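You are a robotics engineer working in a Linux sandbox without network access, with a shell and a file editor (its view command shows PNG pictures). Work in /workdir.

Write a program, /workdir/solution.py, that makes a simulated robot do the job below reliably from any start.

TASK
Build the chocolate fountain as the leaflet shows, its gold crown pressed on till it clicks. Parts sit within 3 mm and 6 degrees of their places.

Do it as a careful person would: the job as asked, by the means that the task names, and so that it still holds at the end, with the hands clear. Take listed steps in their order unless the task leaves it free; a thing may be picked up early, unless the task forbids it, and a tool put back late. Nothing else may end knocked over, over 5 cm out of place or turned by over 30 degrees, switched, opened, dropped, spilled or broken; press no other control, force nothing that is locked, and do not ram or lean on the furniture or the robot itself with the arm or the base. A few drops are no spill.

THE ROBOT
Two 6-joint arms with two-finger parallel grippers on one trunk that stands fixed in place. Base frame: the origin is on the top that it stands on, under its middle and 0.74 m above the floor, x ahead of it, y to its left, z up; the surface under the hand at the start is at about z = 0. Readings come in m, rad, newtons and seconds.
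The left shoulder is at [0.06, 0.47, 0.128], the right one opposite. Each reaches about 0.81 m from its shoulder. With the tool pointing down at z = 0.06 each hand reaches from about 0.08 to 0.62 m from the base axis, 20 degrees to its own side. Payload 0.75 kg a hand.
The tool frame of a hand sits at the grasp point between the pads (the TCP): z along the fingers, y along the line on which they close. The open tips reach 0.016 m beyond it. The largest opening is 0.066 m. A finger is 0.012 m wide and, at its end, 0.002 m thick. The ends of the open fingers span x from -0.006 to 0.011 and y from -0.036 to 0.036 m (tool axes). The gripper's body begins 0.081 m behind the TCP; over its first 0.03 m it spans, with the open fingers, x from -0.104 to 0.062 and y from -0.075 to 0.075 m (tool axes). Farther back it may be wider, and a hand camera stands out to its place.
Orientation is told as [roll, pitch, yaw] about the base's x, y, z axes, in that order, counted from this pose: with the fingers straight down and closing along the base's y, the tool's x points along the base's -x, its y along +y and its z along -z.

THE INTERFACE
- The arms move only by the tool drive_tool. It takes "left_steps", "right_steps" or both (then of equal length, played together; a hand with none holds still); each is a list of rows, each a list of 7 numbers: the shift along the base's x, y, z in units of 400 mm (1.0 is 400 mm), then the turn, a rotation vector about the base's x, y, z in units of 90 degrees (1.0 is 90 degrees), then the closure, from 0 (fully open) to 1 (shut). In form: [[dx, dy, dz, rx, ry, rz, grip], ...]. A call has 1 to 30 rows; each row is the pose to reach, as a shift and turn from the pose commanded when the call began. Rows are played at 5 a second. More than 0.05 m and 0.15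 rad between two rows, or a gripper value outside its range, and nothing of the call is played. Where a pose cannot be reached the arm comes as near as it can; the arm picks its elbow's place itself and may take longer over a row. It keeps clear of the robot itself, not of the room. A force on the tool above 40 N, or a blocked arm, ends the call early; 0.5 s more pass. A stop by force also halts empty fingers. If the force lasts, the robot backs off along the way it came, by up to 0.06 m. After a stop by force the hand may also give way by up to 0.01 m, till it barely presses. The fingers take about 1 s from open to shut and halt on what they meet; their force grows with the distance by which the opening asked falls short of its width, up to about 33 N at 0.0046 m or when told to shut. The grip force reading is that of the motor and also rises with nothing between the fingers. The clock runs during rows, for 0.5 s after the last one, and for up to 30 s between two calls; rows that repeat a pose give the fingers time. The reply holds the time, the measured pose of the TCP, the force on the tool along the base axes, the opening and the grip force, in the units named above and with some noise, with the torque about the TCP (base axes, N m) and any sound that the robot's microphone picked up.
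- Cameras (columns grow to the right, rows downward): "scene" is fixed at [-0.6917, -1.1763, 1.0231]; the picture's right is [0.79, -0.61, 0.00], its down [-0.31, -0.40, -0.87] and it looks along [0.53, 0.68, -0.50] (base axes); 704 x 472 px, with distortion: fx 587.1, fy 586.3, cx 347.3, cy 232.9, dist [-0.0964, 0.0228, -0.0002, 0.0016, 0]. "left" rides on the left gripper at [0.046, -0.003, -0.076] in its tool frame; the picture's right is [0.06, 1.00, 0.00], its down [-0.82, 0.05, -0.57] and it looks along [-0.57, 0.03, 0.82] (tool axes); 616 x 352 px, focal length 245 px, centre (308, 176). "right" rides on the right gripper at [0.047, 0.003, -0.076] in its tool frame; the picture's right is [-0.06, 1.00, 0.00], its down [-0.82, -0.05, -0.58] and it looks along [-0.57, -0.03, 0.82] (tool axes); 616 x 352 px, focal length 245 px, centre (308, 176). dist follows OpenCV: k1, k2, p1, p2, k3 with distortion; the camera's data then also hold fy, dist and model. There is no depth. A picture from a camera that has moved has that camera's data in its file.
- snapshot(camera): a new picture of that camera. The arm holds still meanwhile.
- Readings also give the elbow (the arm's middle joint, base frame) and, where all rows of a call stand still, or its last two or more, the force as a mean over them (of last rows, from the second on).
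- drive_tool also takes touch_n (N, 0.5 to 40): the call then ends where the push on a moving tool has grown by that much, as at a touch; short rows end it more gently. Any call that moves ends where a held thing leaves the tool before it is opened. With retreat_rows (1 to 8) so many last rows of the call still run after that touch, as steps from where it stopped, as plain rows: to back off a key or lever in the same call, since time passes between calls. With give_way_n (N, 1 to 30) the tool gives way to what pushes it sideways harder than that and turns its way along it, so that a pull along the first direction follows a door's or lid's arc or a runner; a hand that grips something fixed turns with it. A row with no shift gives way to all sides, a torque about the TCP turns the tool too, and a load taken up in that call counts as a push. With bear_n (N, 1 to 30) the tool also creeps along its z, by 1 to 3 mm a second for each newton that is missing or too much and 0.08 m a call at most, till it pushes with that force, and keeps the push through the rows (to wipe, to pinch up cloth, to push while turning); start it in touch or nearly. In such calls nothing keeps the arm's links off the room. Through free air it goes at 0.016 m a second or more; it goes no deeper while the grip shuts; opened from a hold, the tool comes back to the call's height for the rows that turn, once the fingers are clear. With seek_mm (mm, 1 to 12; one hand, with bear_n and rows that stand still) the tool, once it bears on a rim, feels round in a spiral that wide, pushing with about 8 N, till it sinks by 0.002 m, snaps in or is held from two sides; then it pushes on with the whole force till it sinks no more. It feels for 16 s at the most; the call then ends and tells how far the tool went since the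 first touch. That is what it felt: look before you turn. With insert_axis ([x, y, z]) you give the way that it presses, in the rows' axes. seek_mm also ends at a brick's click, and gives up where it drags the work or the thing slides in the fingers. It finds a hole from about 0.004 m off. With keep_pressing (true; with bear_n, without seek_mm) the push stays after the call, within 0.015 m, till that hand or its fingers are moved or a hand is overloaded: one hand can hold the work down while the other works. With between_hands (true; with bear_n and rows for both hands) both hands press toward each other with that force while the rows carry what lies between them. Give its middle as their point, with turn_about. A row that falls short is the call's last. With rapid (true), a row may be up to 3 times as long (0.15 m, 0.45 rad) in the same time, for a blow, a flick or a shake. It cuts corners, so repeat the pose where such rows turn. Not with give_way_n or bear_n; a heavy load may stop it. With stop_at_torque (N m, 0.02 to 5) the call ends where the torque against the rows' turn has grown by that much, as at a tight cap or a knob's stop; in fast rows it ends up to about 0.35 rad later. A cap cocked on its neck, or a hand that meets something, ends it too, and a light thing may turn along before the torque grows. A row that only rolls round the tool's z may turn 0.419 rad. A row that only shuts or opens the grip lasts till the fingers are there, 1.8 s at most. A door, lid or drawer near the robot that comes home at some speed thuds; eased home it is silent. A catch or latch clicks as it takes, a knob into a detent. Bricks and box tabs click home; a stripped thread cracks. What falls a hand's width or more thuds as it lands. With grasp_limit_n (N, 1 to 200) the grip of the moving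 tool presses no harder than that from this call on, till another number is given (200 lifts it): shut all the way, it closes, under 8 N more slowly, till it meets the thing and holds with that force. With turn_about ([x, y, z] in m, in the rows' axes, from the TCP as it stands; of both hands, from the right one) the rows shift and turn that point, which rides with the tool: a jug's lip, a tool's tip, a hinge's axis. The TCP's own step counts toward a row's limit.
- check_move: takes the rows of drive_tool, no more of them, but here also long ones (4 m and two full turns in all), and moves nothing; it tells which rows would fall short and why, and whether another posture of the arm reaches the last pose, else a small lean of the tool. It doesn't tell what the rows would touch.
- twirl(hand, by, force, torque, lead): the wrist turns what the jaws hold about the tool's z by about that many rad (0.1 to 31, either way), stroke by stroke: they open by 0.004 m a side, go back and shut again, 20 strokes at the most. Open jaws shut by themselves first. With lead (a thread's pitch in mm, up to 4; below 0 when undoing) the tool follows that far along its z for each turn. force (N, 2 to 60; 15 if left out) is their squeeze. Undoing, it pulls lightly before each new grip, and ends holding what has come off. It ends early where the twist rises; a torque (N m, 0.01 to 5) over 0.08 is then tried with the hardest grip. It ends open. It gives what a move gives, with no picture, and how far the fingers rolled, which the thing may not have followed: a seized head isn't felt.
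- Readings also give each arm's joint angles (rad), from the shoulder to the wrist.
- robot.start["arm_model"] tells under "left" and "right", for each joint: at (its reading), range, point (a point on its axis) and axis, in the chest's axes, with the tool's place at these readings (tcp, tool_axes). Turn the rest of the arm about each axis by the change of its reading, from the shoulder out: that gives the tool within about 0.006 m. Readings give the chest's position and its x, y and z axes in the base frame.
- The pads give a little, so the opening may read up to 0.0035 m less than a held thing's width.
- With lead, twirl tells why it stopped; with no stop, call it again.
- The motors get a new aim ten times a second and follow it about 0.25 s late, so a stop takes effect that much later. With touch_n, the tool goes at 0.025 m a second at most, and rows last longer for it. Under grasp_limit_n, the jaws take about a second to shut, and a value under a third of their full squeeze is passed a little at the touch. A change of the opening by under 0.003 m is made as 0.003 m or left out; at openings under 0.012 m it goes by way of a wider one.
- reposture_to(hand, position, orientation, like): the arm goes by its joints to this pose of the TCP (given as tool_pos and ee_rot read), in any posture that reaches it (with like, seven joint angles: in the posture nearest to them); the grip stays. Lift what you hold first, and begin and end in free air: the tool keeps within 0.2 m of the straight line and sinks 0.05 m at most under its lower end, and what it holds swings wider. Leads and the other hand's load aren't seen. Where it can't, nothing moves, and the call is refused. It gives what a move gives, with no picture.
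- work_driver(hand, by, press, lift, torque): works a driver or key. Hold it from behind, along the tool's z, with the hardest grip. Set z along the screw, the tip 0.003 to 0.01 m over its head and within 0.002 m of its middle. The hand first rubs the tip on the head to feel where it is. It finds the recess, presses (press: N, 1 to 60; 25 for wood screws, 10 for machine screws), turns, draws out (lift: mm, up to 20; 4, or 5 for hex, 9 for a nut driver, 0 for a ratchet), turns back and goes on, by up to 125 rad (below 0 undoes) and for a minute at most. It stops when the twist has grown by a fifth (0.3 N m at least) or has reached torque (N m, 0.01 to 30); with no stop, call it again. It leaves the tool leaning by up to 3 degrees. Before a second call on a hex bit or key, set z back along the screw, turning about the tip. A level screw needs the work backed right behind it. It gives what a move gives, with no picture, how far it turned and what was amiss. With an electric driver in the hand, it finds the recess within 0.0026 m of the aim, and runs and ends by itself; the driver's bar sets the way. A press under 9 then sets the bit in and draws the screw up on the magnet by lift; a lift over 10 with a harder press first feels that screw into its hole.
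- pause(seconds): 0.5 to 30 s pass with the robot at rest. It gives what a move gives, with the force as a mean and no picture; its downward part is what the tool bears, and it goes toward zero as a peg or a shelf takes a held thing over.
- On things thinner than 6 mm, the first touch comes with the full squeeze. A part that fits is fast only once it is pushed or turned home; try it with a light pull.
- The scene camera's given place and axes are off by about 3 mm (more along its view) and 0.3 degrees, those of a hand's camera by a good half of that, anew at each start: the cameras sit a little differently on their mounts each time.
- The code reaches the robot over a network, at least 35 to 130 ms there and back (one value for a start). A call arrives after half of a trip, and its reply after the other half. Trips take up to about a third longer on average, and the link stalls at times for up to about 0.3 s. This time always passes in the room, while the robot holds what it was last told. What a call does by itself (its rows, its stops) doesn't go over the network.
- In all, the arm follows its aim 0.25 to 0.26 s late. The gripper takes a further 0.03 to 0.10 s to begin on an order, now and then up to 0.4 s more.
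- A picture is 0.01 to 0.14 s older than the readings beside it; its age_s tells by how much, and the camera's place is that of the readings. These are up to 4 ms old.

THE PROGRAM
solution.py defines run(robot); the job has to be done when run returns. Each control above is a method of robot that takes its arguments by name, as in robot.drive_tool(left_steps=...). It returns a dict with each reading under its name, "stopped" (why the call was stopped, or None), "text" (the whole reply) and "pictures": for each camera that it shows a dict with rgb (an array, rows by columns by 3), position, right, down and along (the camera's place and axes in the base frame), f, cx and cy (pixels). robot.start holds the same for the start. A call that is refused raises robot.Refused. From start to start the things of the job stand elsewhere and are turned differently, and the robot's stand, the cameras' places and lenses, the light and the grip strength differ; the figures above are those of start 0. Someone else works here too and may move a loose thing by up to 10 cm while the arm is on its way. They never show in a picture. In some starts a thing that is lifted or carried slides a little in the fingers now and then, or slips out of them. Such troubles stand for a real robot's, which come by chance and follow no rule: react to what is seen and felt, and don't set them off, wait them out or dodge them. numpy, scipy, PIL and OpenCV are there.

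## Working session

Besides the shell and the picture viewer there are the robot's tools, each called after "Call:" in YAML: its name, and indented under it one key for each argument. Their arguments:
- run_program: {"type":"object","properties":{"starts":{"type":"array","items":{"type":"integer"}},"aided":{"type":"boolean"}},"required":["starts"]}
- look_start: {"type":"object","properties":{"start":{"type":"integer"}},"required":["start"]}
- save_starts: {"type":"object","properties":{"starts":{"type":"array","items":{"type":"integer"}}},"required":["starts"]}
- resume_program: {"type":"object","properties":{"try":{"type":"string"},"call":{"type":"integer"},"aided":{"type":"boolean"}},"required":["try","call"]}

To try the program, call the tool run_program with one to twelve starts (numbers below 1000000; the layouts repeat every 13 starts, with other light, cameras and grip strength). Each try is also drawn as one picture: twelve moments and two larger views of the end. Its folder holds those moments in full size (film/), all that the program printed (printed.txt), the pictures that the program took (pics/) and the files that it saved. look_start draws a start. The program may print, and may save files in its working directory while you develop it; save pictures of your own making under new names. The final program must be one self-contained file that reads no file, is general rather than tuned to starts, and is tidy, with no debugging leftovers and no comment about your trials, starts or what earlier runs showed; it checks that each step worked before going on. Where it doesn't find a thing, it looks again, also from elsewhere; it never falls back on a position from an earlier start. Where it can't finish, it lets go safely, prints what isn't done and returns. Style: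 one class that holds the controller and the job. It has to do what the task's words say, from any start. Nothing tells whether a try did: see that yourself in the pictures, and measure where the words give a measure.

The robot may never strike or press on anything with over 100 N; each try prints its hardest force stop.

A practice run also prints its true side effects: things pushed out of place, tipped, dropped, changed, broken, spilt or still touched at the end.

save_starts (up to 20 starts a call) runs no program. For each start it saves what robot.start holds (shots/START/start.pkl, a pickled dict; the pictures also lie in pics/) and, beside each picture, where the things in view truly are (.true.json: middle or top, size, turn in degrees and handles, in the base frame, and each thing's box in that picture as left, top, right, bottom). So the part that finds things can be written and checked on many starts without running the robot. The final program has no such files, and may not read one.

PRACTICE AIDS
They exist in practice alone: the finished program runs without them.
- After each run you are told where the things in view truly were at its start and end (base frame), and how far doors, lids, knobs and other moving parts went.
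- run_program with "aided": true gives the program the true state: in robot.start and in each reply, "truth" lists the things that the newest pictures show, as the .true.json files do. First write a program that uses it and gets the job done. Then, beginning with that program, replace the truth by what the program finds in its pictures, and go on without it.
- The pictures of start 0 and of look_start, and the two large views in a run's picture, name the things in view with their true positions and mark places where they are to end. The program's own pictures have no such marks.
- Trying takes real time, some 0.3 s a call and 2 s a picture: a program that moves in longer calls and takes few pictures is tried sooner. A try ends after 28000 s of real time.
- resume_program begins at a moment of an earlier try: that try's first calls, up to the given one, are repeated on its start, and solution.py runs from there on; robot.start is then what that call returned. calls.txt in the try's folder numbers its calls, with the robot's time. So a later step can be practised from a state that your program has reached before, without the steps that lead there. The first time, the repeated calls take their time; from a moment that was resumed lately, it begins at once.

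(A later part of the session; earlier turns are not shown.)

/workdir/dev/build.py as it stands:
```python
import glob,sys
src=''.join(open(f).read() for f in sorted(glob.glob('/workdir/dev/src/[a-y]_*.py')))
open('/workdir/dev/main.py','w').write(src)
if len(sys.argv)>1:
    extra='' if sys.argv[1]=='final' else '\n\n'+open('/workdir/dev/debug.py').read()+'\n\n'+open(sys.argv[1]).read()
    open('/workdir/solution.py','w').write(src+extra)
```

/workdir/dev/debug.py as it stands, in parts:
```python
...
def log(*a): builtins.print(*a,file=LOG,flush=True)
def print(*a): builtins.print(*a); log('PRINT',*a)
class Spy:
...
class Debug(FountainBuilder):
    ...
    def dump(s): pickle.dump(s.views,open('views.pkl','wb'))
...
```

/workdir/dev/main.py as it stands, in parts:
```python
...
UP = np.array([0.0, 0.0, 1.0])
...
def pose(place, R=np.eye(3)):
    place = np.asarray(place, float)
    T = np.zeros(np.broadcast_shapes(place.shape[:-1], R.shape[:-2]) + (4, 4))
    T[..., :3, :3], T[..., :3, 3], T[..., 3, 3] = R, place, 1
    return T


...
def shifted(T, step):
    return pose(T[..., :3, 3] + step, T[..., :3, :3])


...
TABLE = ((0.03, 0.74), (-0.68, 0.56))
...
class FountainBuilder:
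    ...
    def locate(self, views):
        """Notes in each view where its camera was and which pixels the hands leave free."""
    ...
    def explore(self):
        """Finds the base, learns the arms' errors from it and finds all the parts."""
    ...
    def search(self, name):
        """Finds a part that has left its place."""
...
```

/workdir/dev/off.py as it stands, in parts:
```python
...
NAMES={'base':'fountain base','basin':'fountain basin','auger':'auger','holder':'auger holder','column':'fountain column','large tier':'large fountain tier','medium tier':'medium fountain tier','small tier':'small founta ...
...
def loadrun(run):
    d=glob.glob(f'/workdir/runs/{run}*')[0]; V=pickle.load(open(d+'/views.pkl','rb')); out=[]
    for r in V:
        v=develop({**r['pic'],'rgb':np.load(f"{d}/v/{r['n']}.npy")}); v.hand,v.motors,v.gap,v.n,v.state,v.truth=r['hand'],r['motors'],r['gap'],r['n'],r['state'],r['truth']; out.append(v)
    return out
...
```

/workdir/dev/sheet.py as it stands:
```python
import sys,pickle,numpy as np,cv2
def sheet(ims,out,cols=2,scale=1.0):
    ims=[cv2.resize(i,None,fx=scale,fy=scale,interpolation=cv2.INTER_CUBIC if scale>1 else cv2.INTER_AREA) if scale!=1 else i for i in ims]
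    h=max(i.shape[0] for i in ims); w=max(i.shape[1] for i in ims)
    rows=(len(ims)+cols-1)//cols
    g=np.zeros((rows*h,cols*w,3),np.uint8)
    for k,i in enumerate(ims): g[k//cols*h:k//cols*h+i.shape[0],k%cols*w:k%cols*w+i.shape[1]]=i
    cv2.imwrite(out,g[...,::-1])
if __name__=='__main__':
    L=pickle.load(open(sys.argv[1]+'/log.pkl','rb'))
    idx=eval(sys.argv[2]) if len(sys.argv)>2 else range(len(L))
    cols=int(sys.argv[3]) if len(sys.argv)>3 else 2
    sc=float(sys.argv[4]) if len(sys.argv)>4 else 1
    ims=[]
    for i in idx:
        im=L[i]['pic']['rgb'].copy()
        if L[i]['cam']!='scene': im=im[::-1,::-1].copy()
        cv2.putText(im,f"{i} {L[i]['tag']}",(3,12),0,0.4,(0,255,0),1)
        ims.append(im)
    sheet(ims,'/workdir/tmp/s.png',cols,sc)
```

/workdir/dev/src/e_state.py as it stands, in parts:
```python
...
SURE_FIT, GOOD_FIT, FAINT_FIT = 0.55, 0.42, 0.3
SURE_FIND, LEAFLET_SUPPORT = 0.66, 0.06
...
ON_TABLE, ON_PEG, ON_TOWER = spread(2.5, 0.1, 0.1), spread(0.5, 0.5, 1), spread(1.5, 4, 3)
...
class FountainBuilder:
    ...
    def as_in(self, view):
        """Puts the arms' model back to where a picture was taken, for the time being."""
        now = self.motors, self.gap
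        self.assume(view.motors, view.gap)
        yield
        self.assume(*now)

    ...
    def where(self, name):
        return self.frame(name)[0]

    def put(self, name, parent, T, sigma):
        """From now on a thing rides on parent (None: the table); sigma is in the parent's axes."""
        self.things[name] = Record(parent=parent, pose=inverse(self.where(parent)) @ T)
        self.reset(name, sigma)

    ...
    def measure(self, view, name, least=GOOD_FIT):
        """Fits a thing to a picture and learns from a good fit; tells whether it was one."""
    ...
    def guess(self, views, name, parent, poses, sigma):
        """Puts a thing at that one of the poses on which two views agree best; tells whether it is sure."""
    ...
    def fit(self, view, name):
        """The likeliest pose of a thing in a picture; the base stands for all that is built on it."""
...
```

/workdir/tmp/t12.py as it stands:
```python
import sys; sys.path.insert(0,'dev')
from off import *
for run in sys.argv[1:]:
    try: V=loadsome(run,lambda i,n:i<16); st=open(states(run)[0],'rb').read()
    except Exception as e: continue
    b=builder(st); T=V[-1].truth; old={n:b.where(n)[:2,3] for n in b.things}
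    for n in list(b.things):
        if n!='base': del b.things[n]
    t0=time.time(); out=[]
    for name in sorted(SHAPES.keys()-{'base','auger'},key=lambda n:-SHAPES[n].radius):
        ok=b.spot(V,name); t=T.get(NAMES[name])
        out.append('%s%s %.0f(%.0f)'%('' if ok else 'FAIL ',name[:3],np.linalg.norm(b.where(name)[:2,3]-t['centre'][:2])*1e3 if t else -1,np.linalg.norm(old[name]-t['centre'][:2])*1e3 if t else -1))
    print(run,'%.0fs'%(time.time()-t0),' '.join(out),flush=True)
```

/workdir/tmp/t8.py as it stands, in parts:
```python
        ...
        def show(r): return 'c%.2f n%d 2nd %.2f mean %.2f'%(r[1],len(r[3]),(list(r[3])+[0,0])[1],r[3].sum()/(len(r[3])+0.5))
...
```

```bash
cd /workdir && cat > tmp/e2.py <<'EOF'
import sys; sys.path.insert(0,'dev'); from ed import sub
sub('e_', '''    def scores(self, views, name):
        """How well a thing fits each of the near views in which it should show."""
        scores = []
        for view in views:
            with self.as_in(view):
                if np.linalg.norm((self.where(name) - self.where(view.hand))[:3, 3]) < 0.45:
                    scores.append(self.fit(view, name).score)
        return [score for score in scores if score]
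''', '''    def near(self, views, name):
        """The views that were taken near a thing."""
        return [view for view in views if np.linalg.norm(self.where(name)[:3, 3] - view.place) < 0.45]

    def scores(self, views, name):
        """How well a thing fits each of the near views in which it should show."""
        scores = []
        for view in self.near(views, name):
            with self.as_in(view):
                scores.append(self.fit(view, name).score)
        return [score for score in scores if score]

    def confirm(self, views, name):
        """Learns from the near views that surely show a thing; tells whether there was one."""
        return sum(self.measure(view, name, SURE_FIT) for view in self.near(views, name)) > 0
''')
sub('e_', '''        view.hand, view.motors, view.gap = hand, self.motors, self.gap
''', '''        view.hand, view.place, view.motors, view.gap = hand, self.where(hand)[:3, 3], self.motors, self.gap
''')
sub('g_', '''    def confirm(self, views, name):
        """Fits a thing to the views that were taken near it; returns how many of them show it."""
        near = [view for view in self.locate(views) if np.linalg.norm((self.where(name) - view.camera)[:3, 3]) < 0.48]
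        return sum(self.measure(view, name, SURE_FIT) for view in near)

''', '')
sub('g_', '>= SURE_FIND and self.confirm(views, name) > 0', '>= SURE_FIND and self.confirm(views, name)')
sub('g_', '''        return len(views) > 1 and self.guess(views, name, "base", pose(seat + heights[:, None] * UP), ON_TOWER) \\
            and self.confirm(views, name) > 0
''', '''        poses = pose(seat + heights[:, None] * UP)
        return len(views) > 1 and self.guess(views, name, "base", poses, ON_TOWER) and self.confirm(views, name)
''')
EOF
python3 tmp/e2.py && python3 dev/build.py && python3 dev/lint.py
sed -i "s/r\['truth'\]; out.append(v)/r['truth']; v.place=chain(v.hand,v.motors[v.hand])[0][:3,3]; out.append(v)/" dev/off.py
(OMP_NUM_THREADS=1 timeout 570 python3 tmp/t12.py 030_start113 030_start115 033_start132 > tmp/o1.txt 2>&1 &) ; OMP_NUM_THREADS=1 timeout 570 python3 tmp/t12.py 031_start119 031_start123 031_start126; sleep 5; cat tmp/o1.txt
cat > tmp/rp.py <<'EOF'
def run(robot):
    b=Debug(Spy(robot)); t=time.process_time()
    try:
        b.explore(); true=b.where('guide')[:3,3]; print('guide',true*1e3,b.robot.T['auger guide']['centre'])
        orig=b.spot
        def spot(views,name,region=TABLE):
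            r=orig(views,name,region); b.verbose=False; sc=b.scores(views,name); b.verbose=True
            print('  spot',len(views),r,b.where(name)[:2,3]*1e3,np.array(sc)*100); return r
        b.spot=spot
        b.put('guide',None,pose([0.405,0.53,0]),ON_TABLE); b.search('guide'); print('found',b.where('guide')[:3,3]*1e3)
        del b.spot
    except Exception: traceback.print_exc(); log(traceback.format_exc())
    b.dump()
EOF
python3 dev/build.py tmp/rp.py
```

```text
undefined set()
unused top {'run'}
unknown attr set() unused {'build', '__init__'}
long [] lines 1632
031_start119 24s bas 3(2) lar 5(5) med 5(5) sma 5(5) hol 1(1) cro 5(5) col 1(2) gui 6(5)
031_start123 24s bas 5(5) lar 5(5) med 8(7) sma 7(7) hol 5(5) cro 8(8) col 8(8) gui 7(7)
031_start126 24s bas 11(11) lar 10(11) med 6(6) sma 13(13) hol 10(10) cro 15(15) col 9(9) gui 10(9)
030_start113 23s bas 8(7) lar 8(8) med 6(6) sma 8(9) hol 7(7) cro 12(11) col 5(6) gui 7(6)
030_start115 24s bas 2(3) lar 5(5) med 5(5) sma 4(4) hol 3(3) FAIL cro 5(4) col 4(3) gui 7(5)
033_start132 24s bas 7(7) lar 5(5) med 8(8) sma 9(8) hol 6(5) cro 9(9) col 3(2) gui 13(12)
```

Call:
run_program:
  starts: [136,145,149]
  aided: true

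```text
start 136: the program ran to its end; ended at 90 s after 68 calls; force stops 0; side effects: none; picture: runs/034_start136/film.png
truly, at the start (base frame, m): fountain basin middle [0.169, 0.098, 0.018], turned -79.0 degrees; auger middle [0.205, 0.294, 0.093], turned -123.0 degrees; fountain column middle [0.383, 0.339, 0.078], turned -41.0 degrees; large fountain tier middle [0.095, -0.179, 0.017], turned 82.0 degrees; medium fountain tier middle [0.41, -0.536, 0.016], turned 57.0 degrees; small fountain tier middle [0.449, -0.268, 0.014], turned 173.0 degrees; auger guide middle [0.236, -0.332, 0.017], turned 177.0 degrees; fountain crown middle [0.5, -0.39, 0.013], turned 6.0 degrees; fountain base middle [0.375, -0.1, 0.058], turned -90.0 degrees; fountain leaflet middle [0.594, 0.055, 0.133], turned -93.0 degrees; auger holder middle [0.205, 0.294, 0.017], turned -123.0 degrees
truly, at the end (base frame, m): fountain basin middle [0.169, 0.098, 0.018], turned -79.0 degrees; auger middle [0.205, 0.294, 0.093], turned -123.0 degrees; fountain column middle [0.383, 0.339, 0.078], turned -41.0 degrees; large fountain tier middle [0.095, -0.179, 0.017], turned 82.0 degrees; medium fountain tier middle [0.41, -0.536, 0.016], turned 57.0 degrees; small fountain tier middle [0.449, -0.268, 0.014], turned 173.0 degrees; auger guide middle [0.236, -0.332, 0.017], turned 177.0 degrees; fountain crown middle [0.5, -0.39, 0.013], turned 6.0 degrees; rose bush middle [0.265, 0.51, 0.033], turned -90.0 degrees; rose bush middle [0.33, 0.51, 0.033], turned -90.0 degrees; blue racehorse middle [0.26, 0.615, 0.038], turned -90.0 degrees; purple racehorse middle [0.31, 0.615, 0.038], turned -90.0 degrees; red racehorse middle [0.36, 0.615, 0.038], turned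 -90.0 degrees; parts holder middle [0.338, 0.57, 0.009], turned -90.0 degrees; podium middle [0.405, 0.51, 0.023], turned -90.0 degrees; yellow racehorse middle [0.41, 0.615, 0.038], turned -90.0 degrees
guide [ 238.6 -339.4   -0. ] [0.236, -0.332, 0.017]
Traceback (most recent call last):
  File "solution.py", line 1735, in run
    b.put('guide',None,pose([0.405,0.53,0]),ON_TABLE); b.search('guide'); print('found',b.where('guide')[:3,3]*1e3)
                                                       ~~~~~~~~^^^^^^^^^
  File "solution.py", line 1250, in search
    self.search_table(name)
    ~~~~~~~~~~~~~~~~~^^^^^^
  File "solution.py", line 1217, in search_table
    views = list(self.look_round(self.hand_for(place), place, 0.3, SEARCH))
  File "solution.py", line 1105, in look_round
    yield self.look(hand)
          ~~~~~~~~~^^^^^^
  File "solution.py", line 1668, in look
    s.views.append(dict(n=v.n,hand=hand,motors=v.motors,gap=v.gap,pic={k:x for k,x in v.pic.items() if k!='rgb'},state=s.state(),truth=dict(s.robot.T)))
                                                                                                                       ~~~~~~~^^
  File "solution.py", line 1700, in state
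    def state(s): return pickle.dumps({k:v for k,v in s.__dict__.items() if k not in('robot','views','reply','troubles','survey_turns','last')})
                         ~~~~~~~~~~~~^^^^^^^^^^^^^^^^^^^^^^^^^^^^^^^^^^^^^^^^^^^^^^^^^^^^^^^^^^^^^^^^^^^^^^^^^^^^^^^^^^^^^^^^^^^^^^^^^^^^^^^^^^^
AttributeError: Can't get local object 'run.<locals>.spot'

start 145: the program ran to its end; ended at 90 s after 69 calls; force stops 0; side effects: none; picture: runs/034_start145/film.png
truly, at the start (base frame, m): fountain basin middle [0.17, 0.083, 0.018], turned 175.0 degrees; auger middle [0.175, 0.282, 0.093], turned -86.0 degrees; fountain column middle [0.358, 0.35, 0.078], turned -17.0 degrees; large fountain tier middle [0.246, -0.38, 0.017], turned -91.0 degrees; medium fountain tier middle [0.489, -0.549, 0.016], turned -26.0 degrees; small fountain tier middle [0.448, -0.329, 0.014], turned 139.0 degrees; auger guide middle [0.622, -0.156, 0.017], turned -85.0 degrees; fountain crown middle [0.154, -0.142, 0.013], turned -48.0 degrees; fountain base middle [0.375, -0.1, 0.058], turned -90.0 degrees; fountain leaflet middle [0.56, 0.221, 0.133], turned -90.0 degrees; auger holder middle [0.175, 0.282, 0.017], turned -86.0 degrees
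truly, at the end (base frame, m): fountain basin middle [0.17, 0.083, 0.018], turned 175.0 degrees; auger middle [0.175, 0.282, 0.093], turned -86.0 degrees; fountain column middle [0.358, 0.35, 0.078], turned -17.0 degrees; large fountain tier middle [0.246, -0.38, 0.017], turned -91.0 degrees; medium fountain tier middle [0.489, -0.549, 0.016], turned -26.0 degrees; small fountain tier middle [0.448, -0.329, 0.014], turned 139.0 degrees; auger guide middle [0.622, -0.156, 0.017], turned -85.0 degrees; fountain crown middle [0.154, -0.142, 0.013], turned -48.0 degrees; rose bush middle [0.265, 0.51, 0.033], turned -90.0 degrees; rose bush middle [0.33, 0.51, 0.033], turned -90.0 degrees; blue racehorse middle [0.26, 0.615, 0.038], turned -90.0 degrees; purple racehorse middle [0.31, 0.615, 0.038], turned -90.0 degrees; red racehorse middle [0.36, 0.615, 0.038], turned -90.0 degrees; podium middle [0.405, 0.51, 0.023], turned -90.0 degrees; parts holder middle [0.338, 0.57, 0.009], turned -90.0 degrees; yellow racehorse middle [0.41, 0.615, 0.038], turned -90.0 degrees
guide [ 625.8 -154.3   -0. ] [0.622, -0.156, 0.017]
Traceback (most recent call last):
  File "solution.py", line 1735, in run
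    b.put('guide',None,pose([0.405,0.53,0]),ON_TABLE); b.search('guide'); print('found',b.where('guide')[:3,3]*1e3)
                                                       ~~~~~~~~^^^^^^^^^
  File "solution.py", line 1250, in search
    self.search_table(name)
    ~~~~~~~~~~~~~~~~~^^^^^^
  File "solution.py", line 1217, in search_table
    views = list(self.look_round(self.hand_for(place), place, 0.3, SEARCH))
  File "solution.py", line 1105, in look_round
    yield self.look(hand)
          ~~~~~~~~~^^^^^^
  File "solution.py", line 1668, in look
    s.views.append(dict(n=v.n,hand=hand,motors=v.motors,gap=v.gap,pic={k:x for k,x in v.pic.items() if k!='rgb'},state=s.state(),truth=dict(s.robot.T)))
                                                                                                                       ~~~~~~~^^
  File "solution.py", line 1700, in state
    def state(s): return pickle.dumps({k:v for k,v in s.__dict__.items() if k not in('robot','views','reply','troubles','survey_turns','last')})
                         ~~~~~~~~~~~~^^^^^^^^^^^^^^^^^^^^^^^^^^^^^^^^^^^^^^^^^^^^^^^^^^^^^^^^^^^^^^^^^^^^^^^^^^^^^^^^^^^^^^^^^^^^^^^^^^^^^^^^^^^
AttributeError: Can't get local object 'run.<locals>.spot'

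start 149: the program ran to its end; ended at 88 s after 66 calls; force stops 0; side effects: none; picture: runs/034_start149/film.png
truly, at the start (base frame, m): fountain basin middle [0.169, 0.098, 0.018], turned -79.0 degrees; auger middle [0.205, 0.294, 0.093], turned -123.0 degrees; fountain column middle [0.383, 0.339, 0.078], turned -41.0 degrees; large fountain tier middle [0.095, -0.179, 0.017], turned 82.0 degrees; medium fountain tier middle [0.41, -0.536, 0.016], turned 57.0 degrees; small fountain tier middle [0.449, -0.268, 0.014], turned 173.0 degrees; auger guide middle [0.236, -0.332, 0.017], turned 177.0 degrees; fountain crown middle [0.5, -0.39, 0.013], turned 6.0 degrees; fountain base middle [0.375, -0.1, 0.058], turned -90.0 degrees; fountain leaflet middle [0.594, 0.055, 0.133], turned -93.0 degrees; auger holder middle [0.205, 0.294, 0.017], turned -123.0 degrees
truly, at the end (base frame, m): fountain basin middle [0.169, 0.098, 0.018], turned -79.0 degrees; auger middle [0.205, 0.294, 0.093], turned -123.0 degrees; fountain column middle [0.383, 0.339, 0.078], turned -41.0 degrees; large fountain tier middle [0.095, -0.179, 0.017], turned 82.0 degrees; medium fountain tier middle [0.41, -0.536, 0.016], turned 57.0 degrees; small fountain tier middle [0.449, -0.268, 0.014], turned 173.0 degrees; auger guide middle [0.236, -0.332, 0.017], turned 177.0 degrees; fountain crown middle [0.5, -0.39, 0.013], turned 6.0 degrees; rose bush middle [0.265, 0.51, 0.033], turned -90.0 degrees; rose bush middle [0.33, 0.51, 0.033], turned -90.0 degrees; blue racehorse middle [0.26, 0.615, 0.038], turned -90.0 degrees; purple racehorse middle [0.31, 0.615, 0.038], turned -90.0 degrees; red racehorse middle [0.36, 0.615, 0.038], turned -90.0 degrees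; parts holder middle [0.338, 0.57, 0.009], turned -90.0 degrees; podium middle [0.405, 0.51, 0.023], turned -90.0 degrees; yellow racehorse middle [0.41, 0.615, 0.038], turned -90.0 degrees
guide [ 236.3 -338.9   -0. ] [0.236, -0.332, 0.017]
Traceback (most recent call last):
  File "solution.py", line 1735, in run
    b.put('guide',None,pose([0.405,0.53,0]),ON_TABLE); b.search('guide'); print('found',b.where('guide')[:3,3]*1e3)
                                                       ~~~~~~~~^^^^^^^^^
  File "solution.py", line 1250, in search
    self.search_table(name)
    ~~~~~~~~~~~~~~~~~^^^^^^
  File "solution.py", line 1217, in search_table
    views = list(self.look_round(self.hand_for(place), place, 0.3, SEARCH))
  File "solution.py", line 1105, in look_round
    yield self.look(hand)
          ~~~~~~~~~^^^^^^
  File "solution.py", line 1668, in look
    s.views.append(dict(n=v.n,hand=hand,motors=v.motors,gap=v.gap,pic={k:x for k,x in v.pic.items() if k!='rgb'},state=s.state(),truth=dict(s.robot.T)))
                                                                                                                       ~~~~~~~^^
  File "solution.py", line 1700, in state
    def state(s): return pickle.dumps({k:v for k,v in s.__dict__.items() if k not in('robot','views','reply','troubles','survey_turns','last')})
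                         ~~~~~~~~~~~~^^^^^^^^^^^^^^^^^^^^^^^^^^^^^^^^^^^^^^^^^^^^^^^^^^^^^^^^^^^^^^^^^^^^^^^^^^^^^^^^^^^^^^^^^^^^^^^^^^^^^^^^^^^
AttributeError: Can't get local object 'run.<locals>.spot'
```

```bash
cd /workdir && cat > tmp/rp.py <<'EOF'
class D2(Debug):
    tell=False
    def spot(s,views,name,region=TABLE):
        r=super().spot(views,name,region)
        if s.tell:
            s.verbose=False; sc=s.scores(views,name); s.verbose=True
            print('  spot',name,len(views),r,s.where(name)[:2,3]*1e3,np.array(sc)*100)
        return r
def run(robot):
    b=D2(Spy(robot)); t=time.process_time()
    try:
        b.explore(); true=b.where('guide')[:3,3]; b.tell=True
        b.put('guide',None,pose([0.405,0.53,0]),ON_TABLE); b.search('guide'); print('found',b.where('guide')[:3,3]*1e3,b.robot.T['auger guide']['centre'])
        for name in ('crown','guide','column','small tier'):
            b.put(name,None,shifted(b.where(name),np.array([-0.06,0.06,0])),ON_TABLE); b.search(name); print('found',b.where(name)[:3,3]*1e3,b.robot.T[NAMES[name]]['centre'])
    except Exception: traceback.print_exc(); log(traceback.format_exc())
    b.dump()
EOF
python3 dev/build.py tmp/rp.py
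```

```text
(no output)
```

Call:
run_program:
  starts: [136,145,138]
  aided: true

```text
start 136: the program ran to its end; ended at 184 s after 156 calls; force stops 0; side effects: none; picture: runs/035_start136/film.png
truly, at the start (base frame, m): fountain basin middle [0.169, 0.098, 0.018], turned -79.0 degrees; auger middle [0.205, 0.294, 0.093], turned -123.0 degrees; fountain column middle [0.383, 0.339, 0.078], turned -41.0 degrees; large fountain tier middle [0.095, -0.179, 0.017], turned 82.0 degrees; medium fountain tier middle [0.41, -0.536, 0.016], turned 57.0 degrees; small fountain tier middle [0.449, -0.268, 0.014], turned 173.0 degrees; auger guide middle [0.236, -0.332, 0.017], turned 177.0 degrees; fountain crown middle [0.5, -0.39, 0.013], turned 6.0 degrees; fountain base middle [0.375, -0.1, 0.058], turned -90.0 degrees; fountain leaflet middle [0.594, 0.055, 0.133], turned -93.0 degrees; auger holder middle [0.205, 0.294, 0.017], turned -123.0 degrees
truly, at the end (base frame, m): fountain basin middle [0.169, 0.098, 0.018], turned -79.0 degrees; auger middle [0.205, 0.294, 0.093], turned -123.0 degrees; fountain column middle [0.383, 0.339, 0.078], turned -41.0 degrees; large fountain tier middle [0.095, -0.179, 0.017], turned 82.0 degrees; medium fountain tier middle [0.41, -0.536, 0.016], turned 57.0 degrees; small fountain tier middle [0.449, -0.268, 0.014], turned 173.0 degrees; auger guide middle [0.236, -0.332, 0.017], turned 177.0 degrees; fountain crown middle [0.5, -0.39, 0.013], turned 6.0 degrees; fountain base middle [0.375, -0.1, 0.058], turned -90.0 degrees; rose bush middle [0.265, 0.51, 0.033], turned -90.0 degrees; rose bush middle [0.33, 0.51, 0.033], turned -90.0 degrees; auger holder middle [0.205,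 0.294, 0.017], turned -123.0 degrees; podium middle [0.405, 0.51, 0.023], turned -90.0 degrees; blue racehorse middle [0.26, 0.615, 0.038], turned -90.0 degrees; purple racehorse middle [0.31, 0.615, 0.038], turned -90.0 degrees; parts holder middle [0.338, 0.57, 0.009], turned -90.0 degrees
  spot guide 3 False [415. 505.] [48.  43.5 49.7]
  spot guide 19 True [ 234.2 -337. ] [75.  82.9 84.1 73.6 79.5]
found [ 234.2 -337.    -0. ] [0.236, -0.332, 0.017]
  spot crown 3 True [ 498.8 -397.8] [52.6 63.7 51.2]
found [ 498.8 -397.8    0. ] [0.5, -0.39, 0.013]
  spot guide 3 True [ 232.9 -336.6] [72.  77.8 82.1]
found [ 232.9 -336.6   -0. ] [0.236, -0.332, 0.017]
  spot column 3 True [387.  334.9] [78.9 79.4 78.8]
found [387.  334.9   0. ] [0.383, 0.339, 0.078]
  spot small tier 3 True [ 448.9 -275.1] [69.6 83.9 74.1]
found [ 448.9 -275.1   -0. ] [0.449, -0.268, 0.014]

start 145: the program ran to its end; ended at 178 s after 154 calls; force stops 0; side effects: none; picture: runs/035_start145/film.png
truly, at the start (base frame, m): fountain basin middle [0.17, 0.083, 0.018], turned 175.0 degrees; auger middle [0.175, 0.282, 0.093], turned -86.0 degrees; fountain column middle [0.358, 0.35, 0.078], turned -17.0 degrees; large fountain tier middle [0.246, -0.38, 0.017], turned -91.0 degrees; medium fountain tier middle [0.489, -0.549, 0.016], turned -26.0 degrees; small fountain tier middle [0.448, -0.329, 0.014], turned 139.0 degrees; auger guide middle [0.622, -0.156, 0.017], turned -85.0 degrees; fountain crown middle [0.154, -0.142, 0.013], turned -48.0 degrees; fountain base middle [0.375, -0.1, 0.058], turned -90.0 degrees; fountain leaflet middle [0.56, 0.221, 0.133], turned -90.0 degrees; auger holder middle [0.175, 0.282, 0.017], turned -86.0 degrees
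truly, at the end (base frame, m): fountain basin middle [0.17, 0.083, 0.018], turned 175.0 degrees; auger middle [0.175, 0.282, 0.093], turned -86.0 degrees; fountain column middle [0.358, 0.35, 0.078], turned -17.0 degrees; large fountain tier middle [0.246, -0.38, 0.017], turned -91.0 degrees; medium fountain tier middle [0.489, -0.549, 0.016], turned -26.0 degrees; small fountain tier middle [0.448, -0.329, 0.014], turned 139.0 degrees; auger guide middle [0.622, -0.156, 0.017], turned -85.0 degrees; fountain crown middle [0.154, -0.142, 0.013], turned -48.0 degrees; fountain base middle [0.375, -0.1, 0.058], turned -90.0 degrees; rose bush middle [0.265, 0.51, 0.033], turned -90.0 degrees; rose bush middle [0.33, 0.51, 0.033], turned -90.0 degrees; podium middle [0.405, 0.51, 0.023], turned -90.0 degrees; auger holder middle [0.175, 0.282, 0.017], turned -86.0 degrees; blue racehorse middle [0.26, 0.615, 0.038], turned -90.0 degrees; purple racehorse middle [0.31, 0.615, 0.038], turned -90.0 degrees; parts holder middle [0.338, 0.57, 0.009], turned -90.0 degrees
  spot guide 3 False [412.  514.5] [44.  48.1 40. ]
  spot guide 19 True [ 628.  -158.6] [72.]
found [ 628.  -158.6   -0. ] [0.622, -0.156, 0.017]
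  spot crown 3 True [ 160.6 -140. ] [88.6 77.9 62.2]
found [ 160.6 -140.    -0. ] [0.154, -0.142, 0.013]
  spot guide 3 True [ 629.3 -158.1] [75.9 77.8 67.9]
found [ 629.3 -158.1   -0. ] [0.622, -0.156, 0.017]
  spot column 3 True [361.1 352.4] [66.  72.8 60. ]
found [361.1 352.4   0. ] [0.358, 0.35, 0.078]
  spot small tier 3 True [ 454.  -330.9] [72.1 79.4 71.9]
found [ 454.  -330.9   -0. ] [0.448, -0.329, 0.014]

start 138: the program ran to its end; ended at 185 s after 149 calls; force stops 0; side effects: none; picture: runs/035_start138/film.png
truly, at the start (base frame, m): fountain basin middle [0.242, 0.292, 0.018], turned -74.0 degrees; auger middle [0.341, 0.49, 0.093], turned -101.0 degrees; fountain column middle [0.412, 0.324, 0.078], turned 123.0 degrees; large fountain tier middle [0.192, -0.179, 0.017], turned 177.0 degrees; medium fountain tier middle [0.293, -0.391, 0.016], turned -43.0 degrees; small fountain tier middle [0.507, -0.102, 0.014], turned -141.0 degrees; auger guide middle [0.347, -0.12, 0.017], turned -127.0 degrees; fountain crown middle [0.533, -0.28, 0.013], turned 76.0 degrees; fountain base middle [0.325, 0.05, 0.058], turned -90.0 degrees; fountain leaflet middle [0.577, 0.23, 0.133], turned -92.0 degrees; auger holder middle [0.341, 0.49, 0.017], turned -101.0 degrees
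truly, at the end (base frame, m): fountain basin middle [0.242, 0.292, 0.018], turned -74.0 degrees; auger middle [0.341, 0.49, 0.093], turned -101.0 degrees; fountain column middle [0.412, 0.324, 0.078], turned 123.0 degrees; large fountain tier middle [0.192, -0.179, 0.017], turned 177.0 degrees; medium fountain tier middle [0.293, -0.391, 0.016], turned -43.0 degrees; small fountain tier middle [0.507, -0.102, 0.014], turned -141.0 degrees; auger guide middle [0.347, -0.12, 0.017], turned -127.0 degrees; fountain crown middle [0.533, -0.28, 0.013], turned 76.0 degrees; fountain base middle [0.325, 0.05, 0.058], turned -90.0 degrees; auger holder middle [0.341, 0.49, 0.017], turned -101.0 degrees; podium middle [0.355, 0.66, 0.023], turned -90.0 degrees; fountain leaflet middle [0.577, 0.23, 0.133], turned -92.0 degrees
  spot guide 3 False [361.5 674.5] [62.8 48.3 43.3]
  spot guide 19 True [ 355.2 -116.7] [77.  92.1 88.4 89.9 89.2 83.2]
found [ 355.2 -116.7   -0. ] [0.347, -0.12, 0.017]
  spot crown 3 True [ 543.2 -276. ] [65.3 80.1 60.7]
found [ 543.2 -276.     0. ] [0.533, -0.28, 0.013]
  spot guide 3 True [ 354.9 -116.8] [79.9 85.  88.7]
found [ 354.9 -116.8   -0. ] [0.347, -0.12, 0.017]
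  spot column 3 True [419.1 328.9] [80.3 79.  75.7]
found [419.1 328.9   0. ] [0.412, 0.324, 0.078]
  spot small tier 3 True [515.9 -98.8] [80.4 86.1 82.8]
found [515.9 -98.8  -0. ] [0.507, -0.102, 0.014]
```

```bash
cd /workdir && python3 dev/build.py final && cp solution.py dev/final_v2.py && wc -l solution.py && grep -c -i "truth\|debug" solution.py
```

```text
1632 solution.py
0
```

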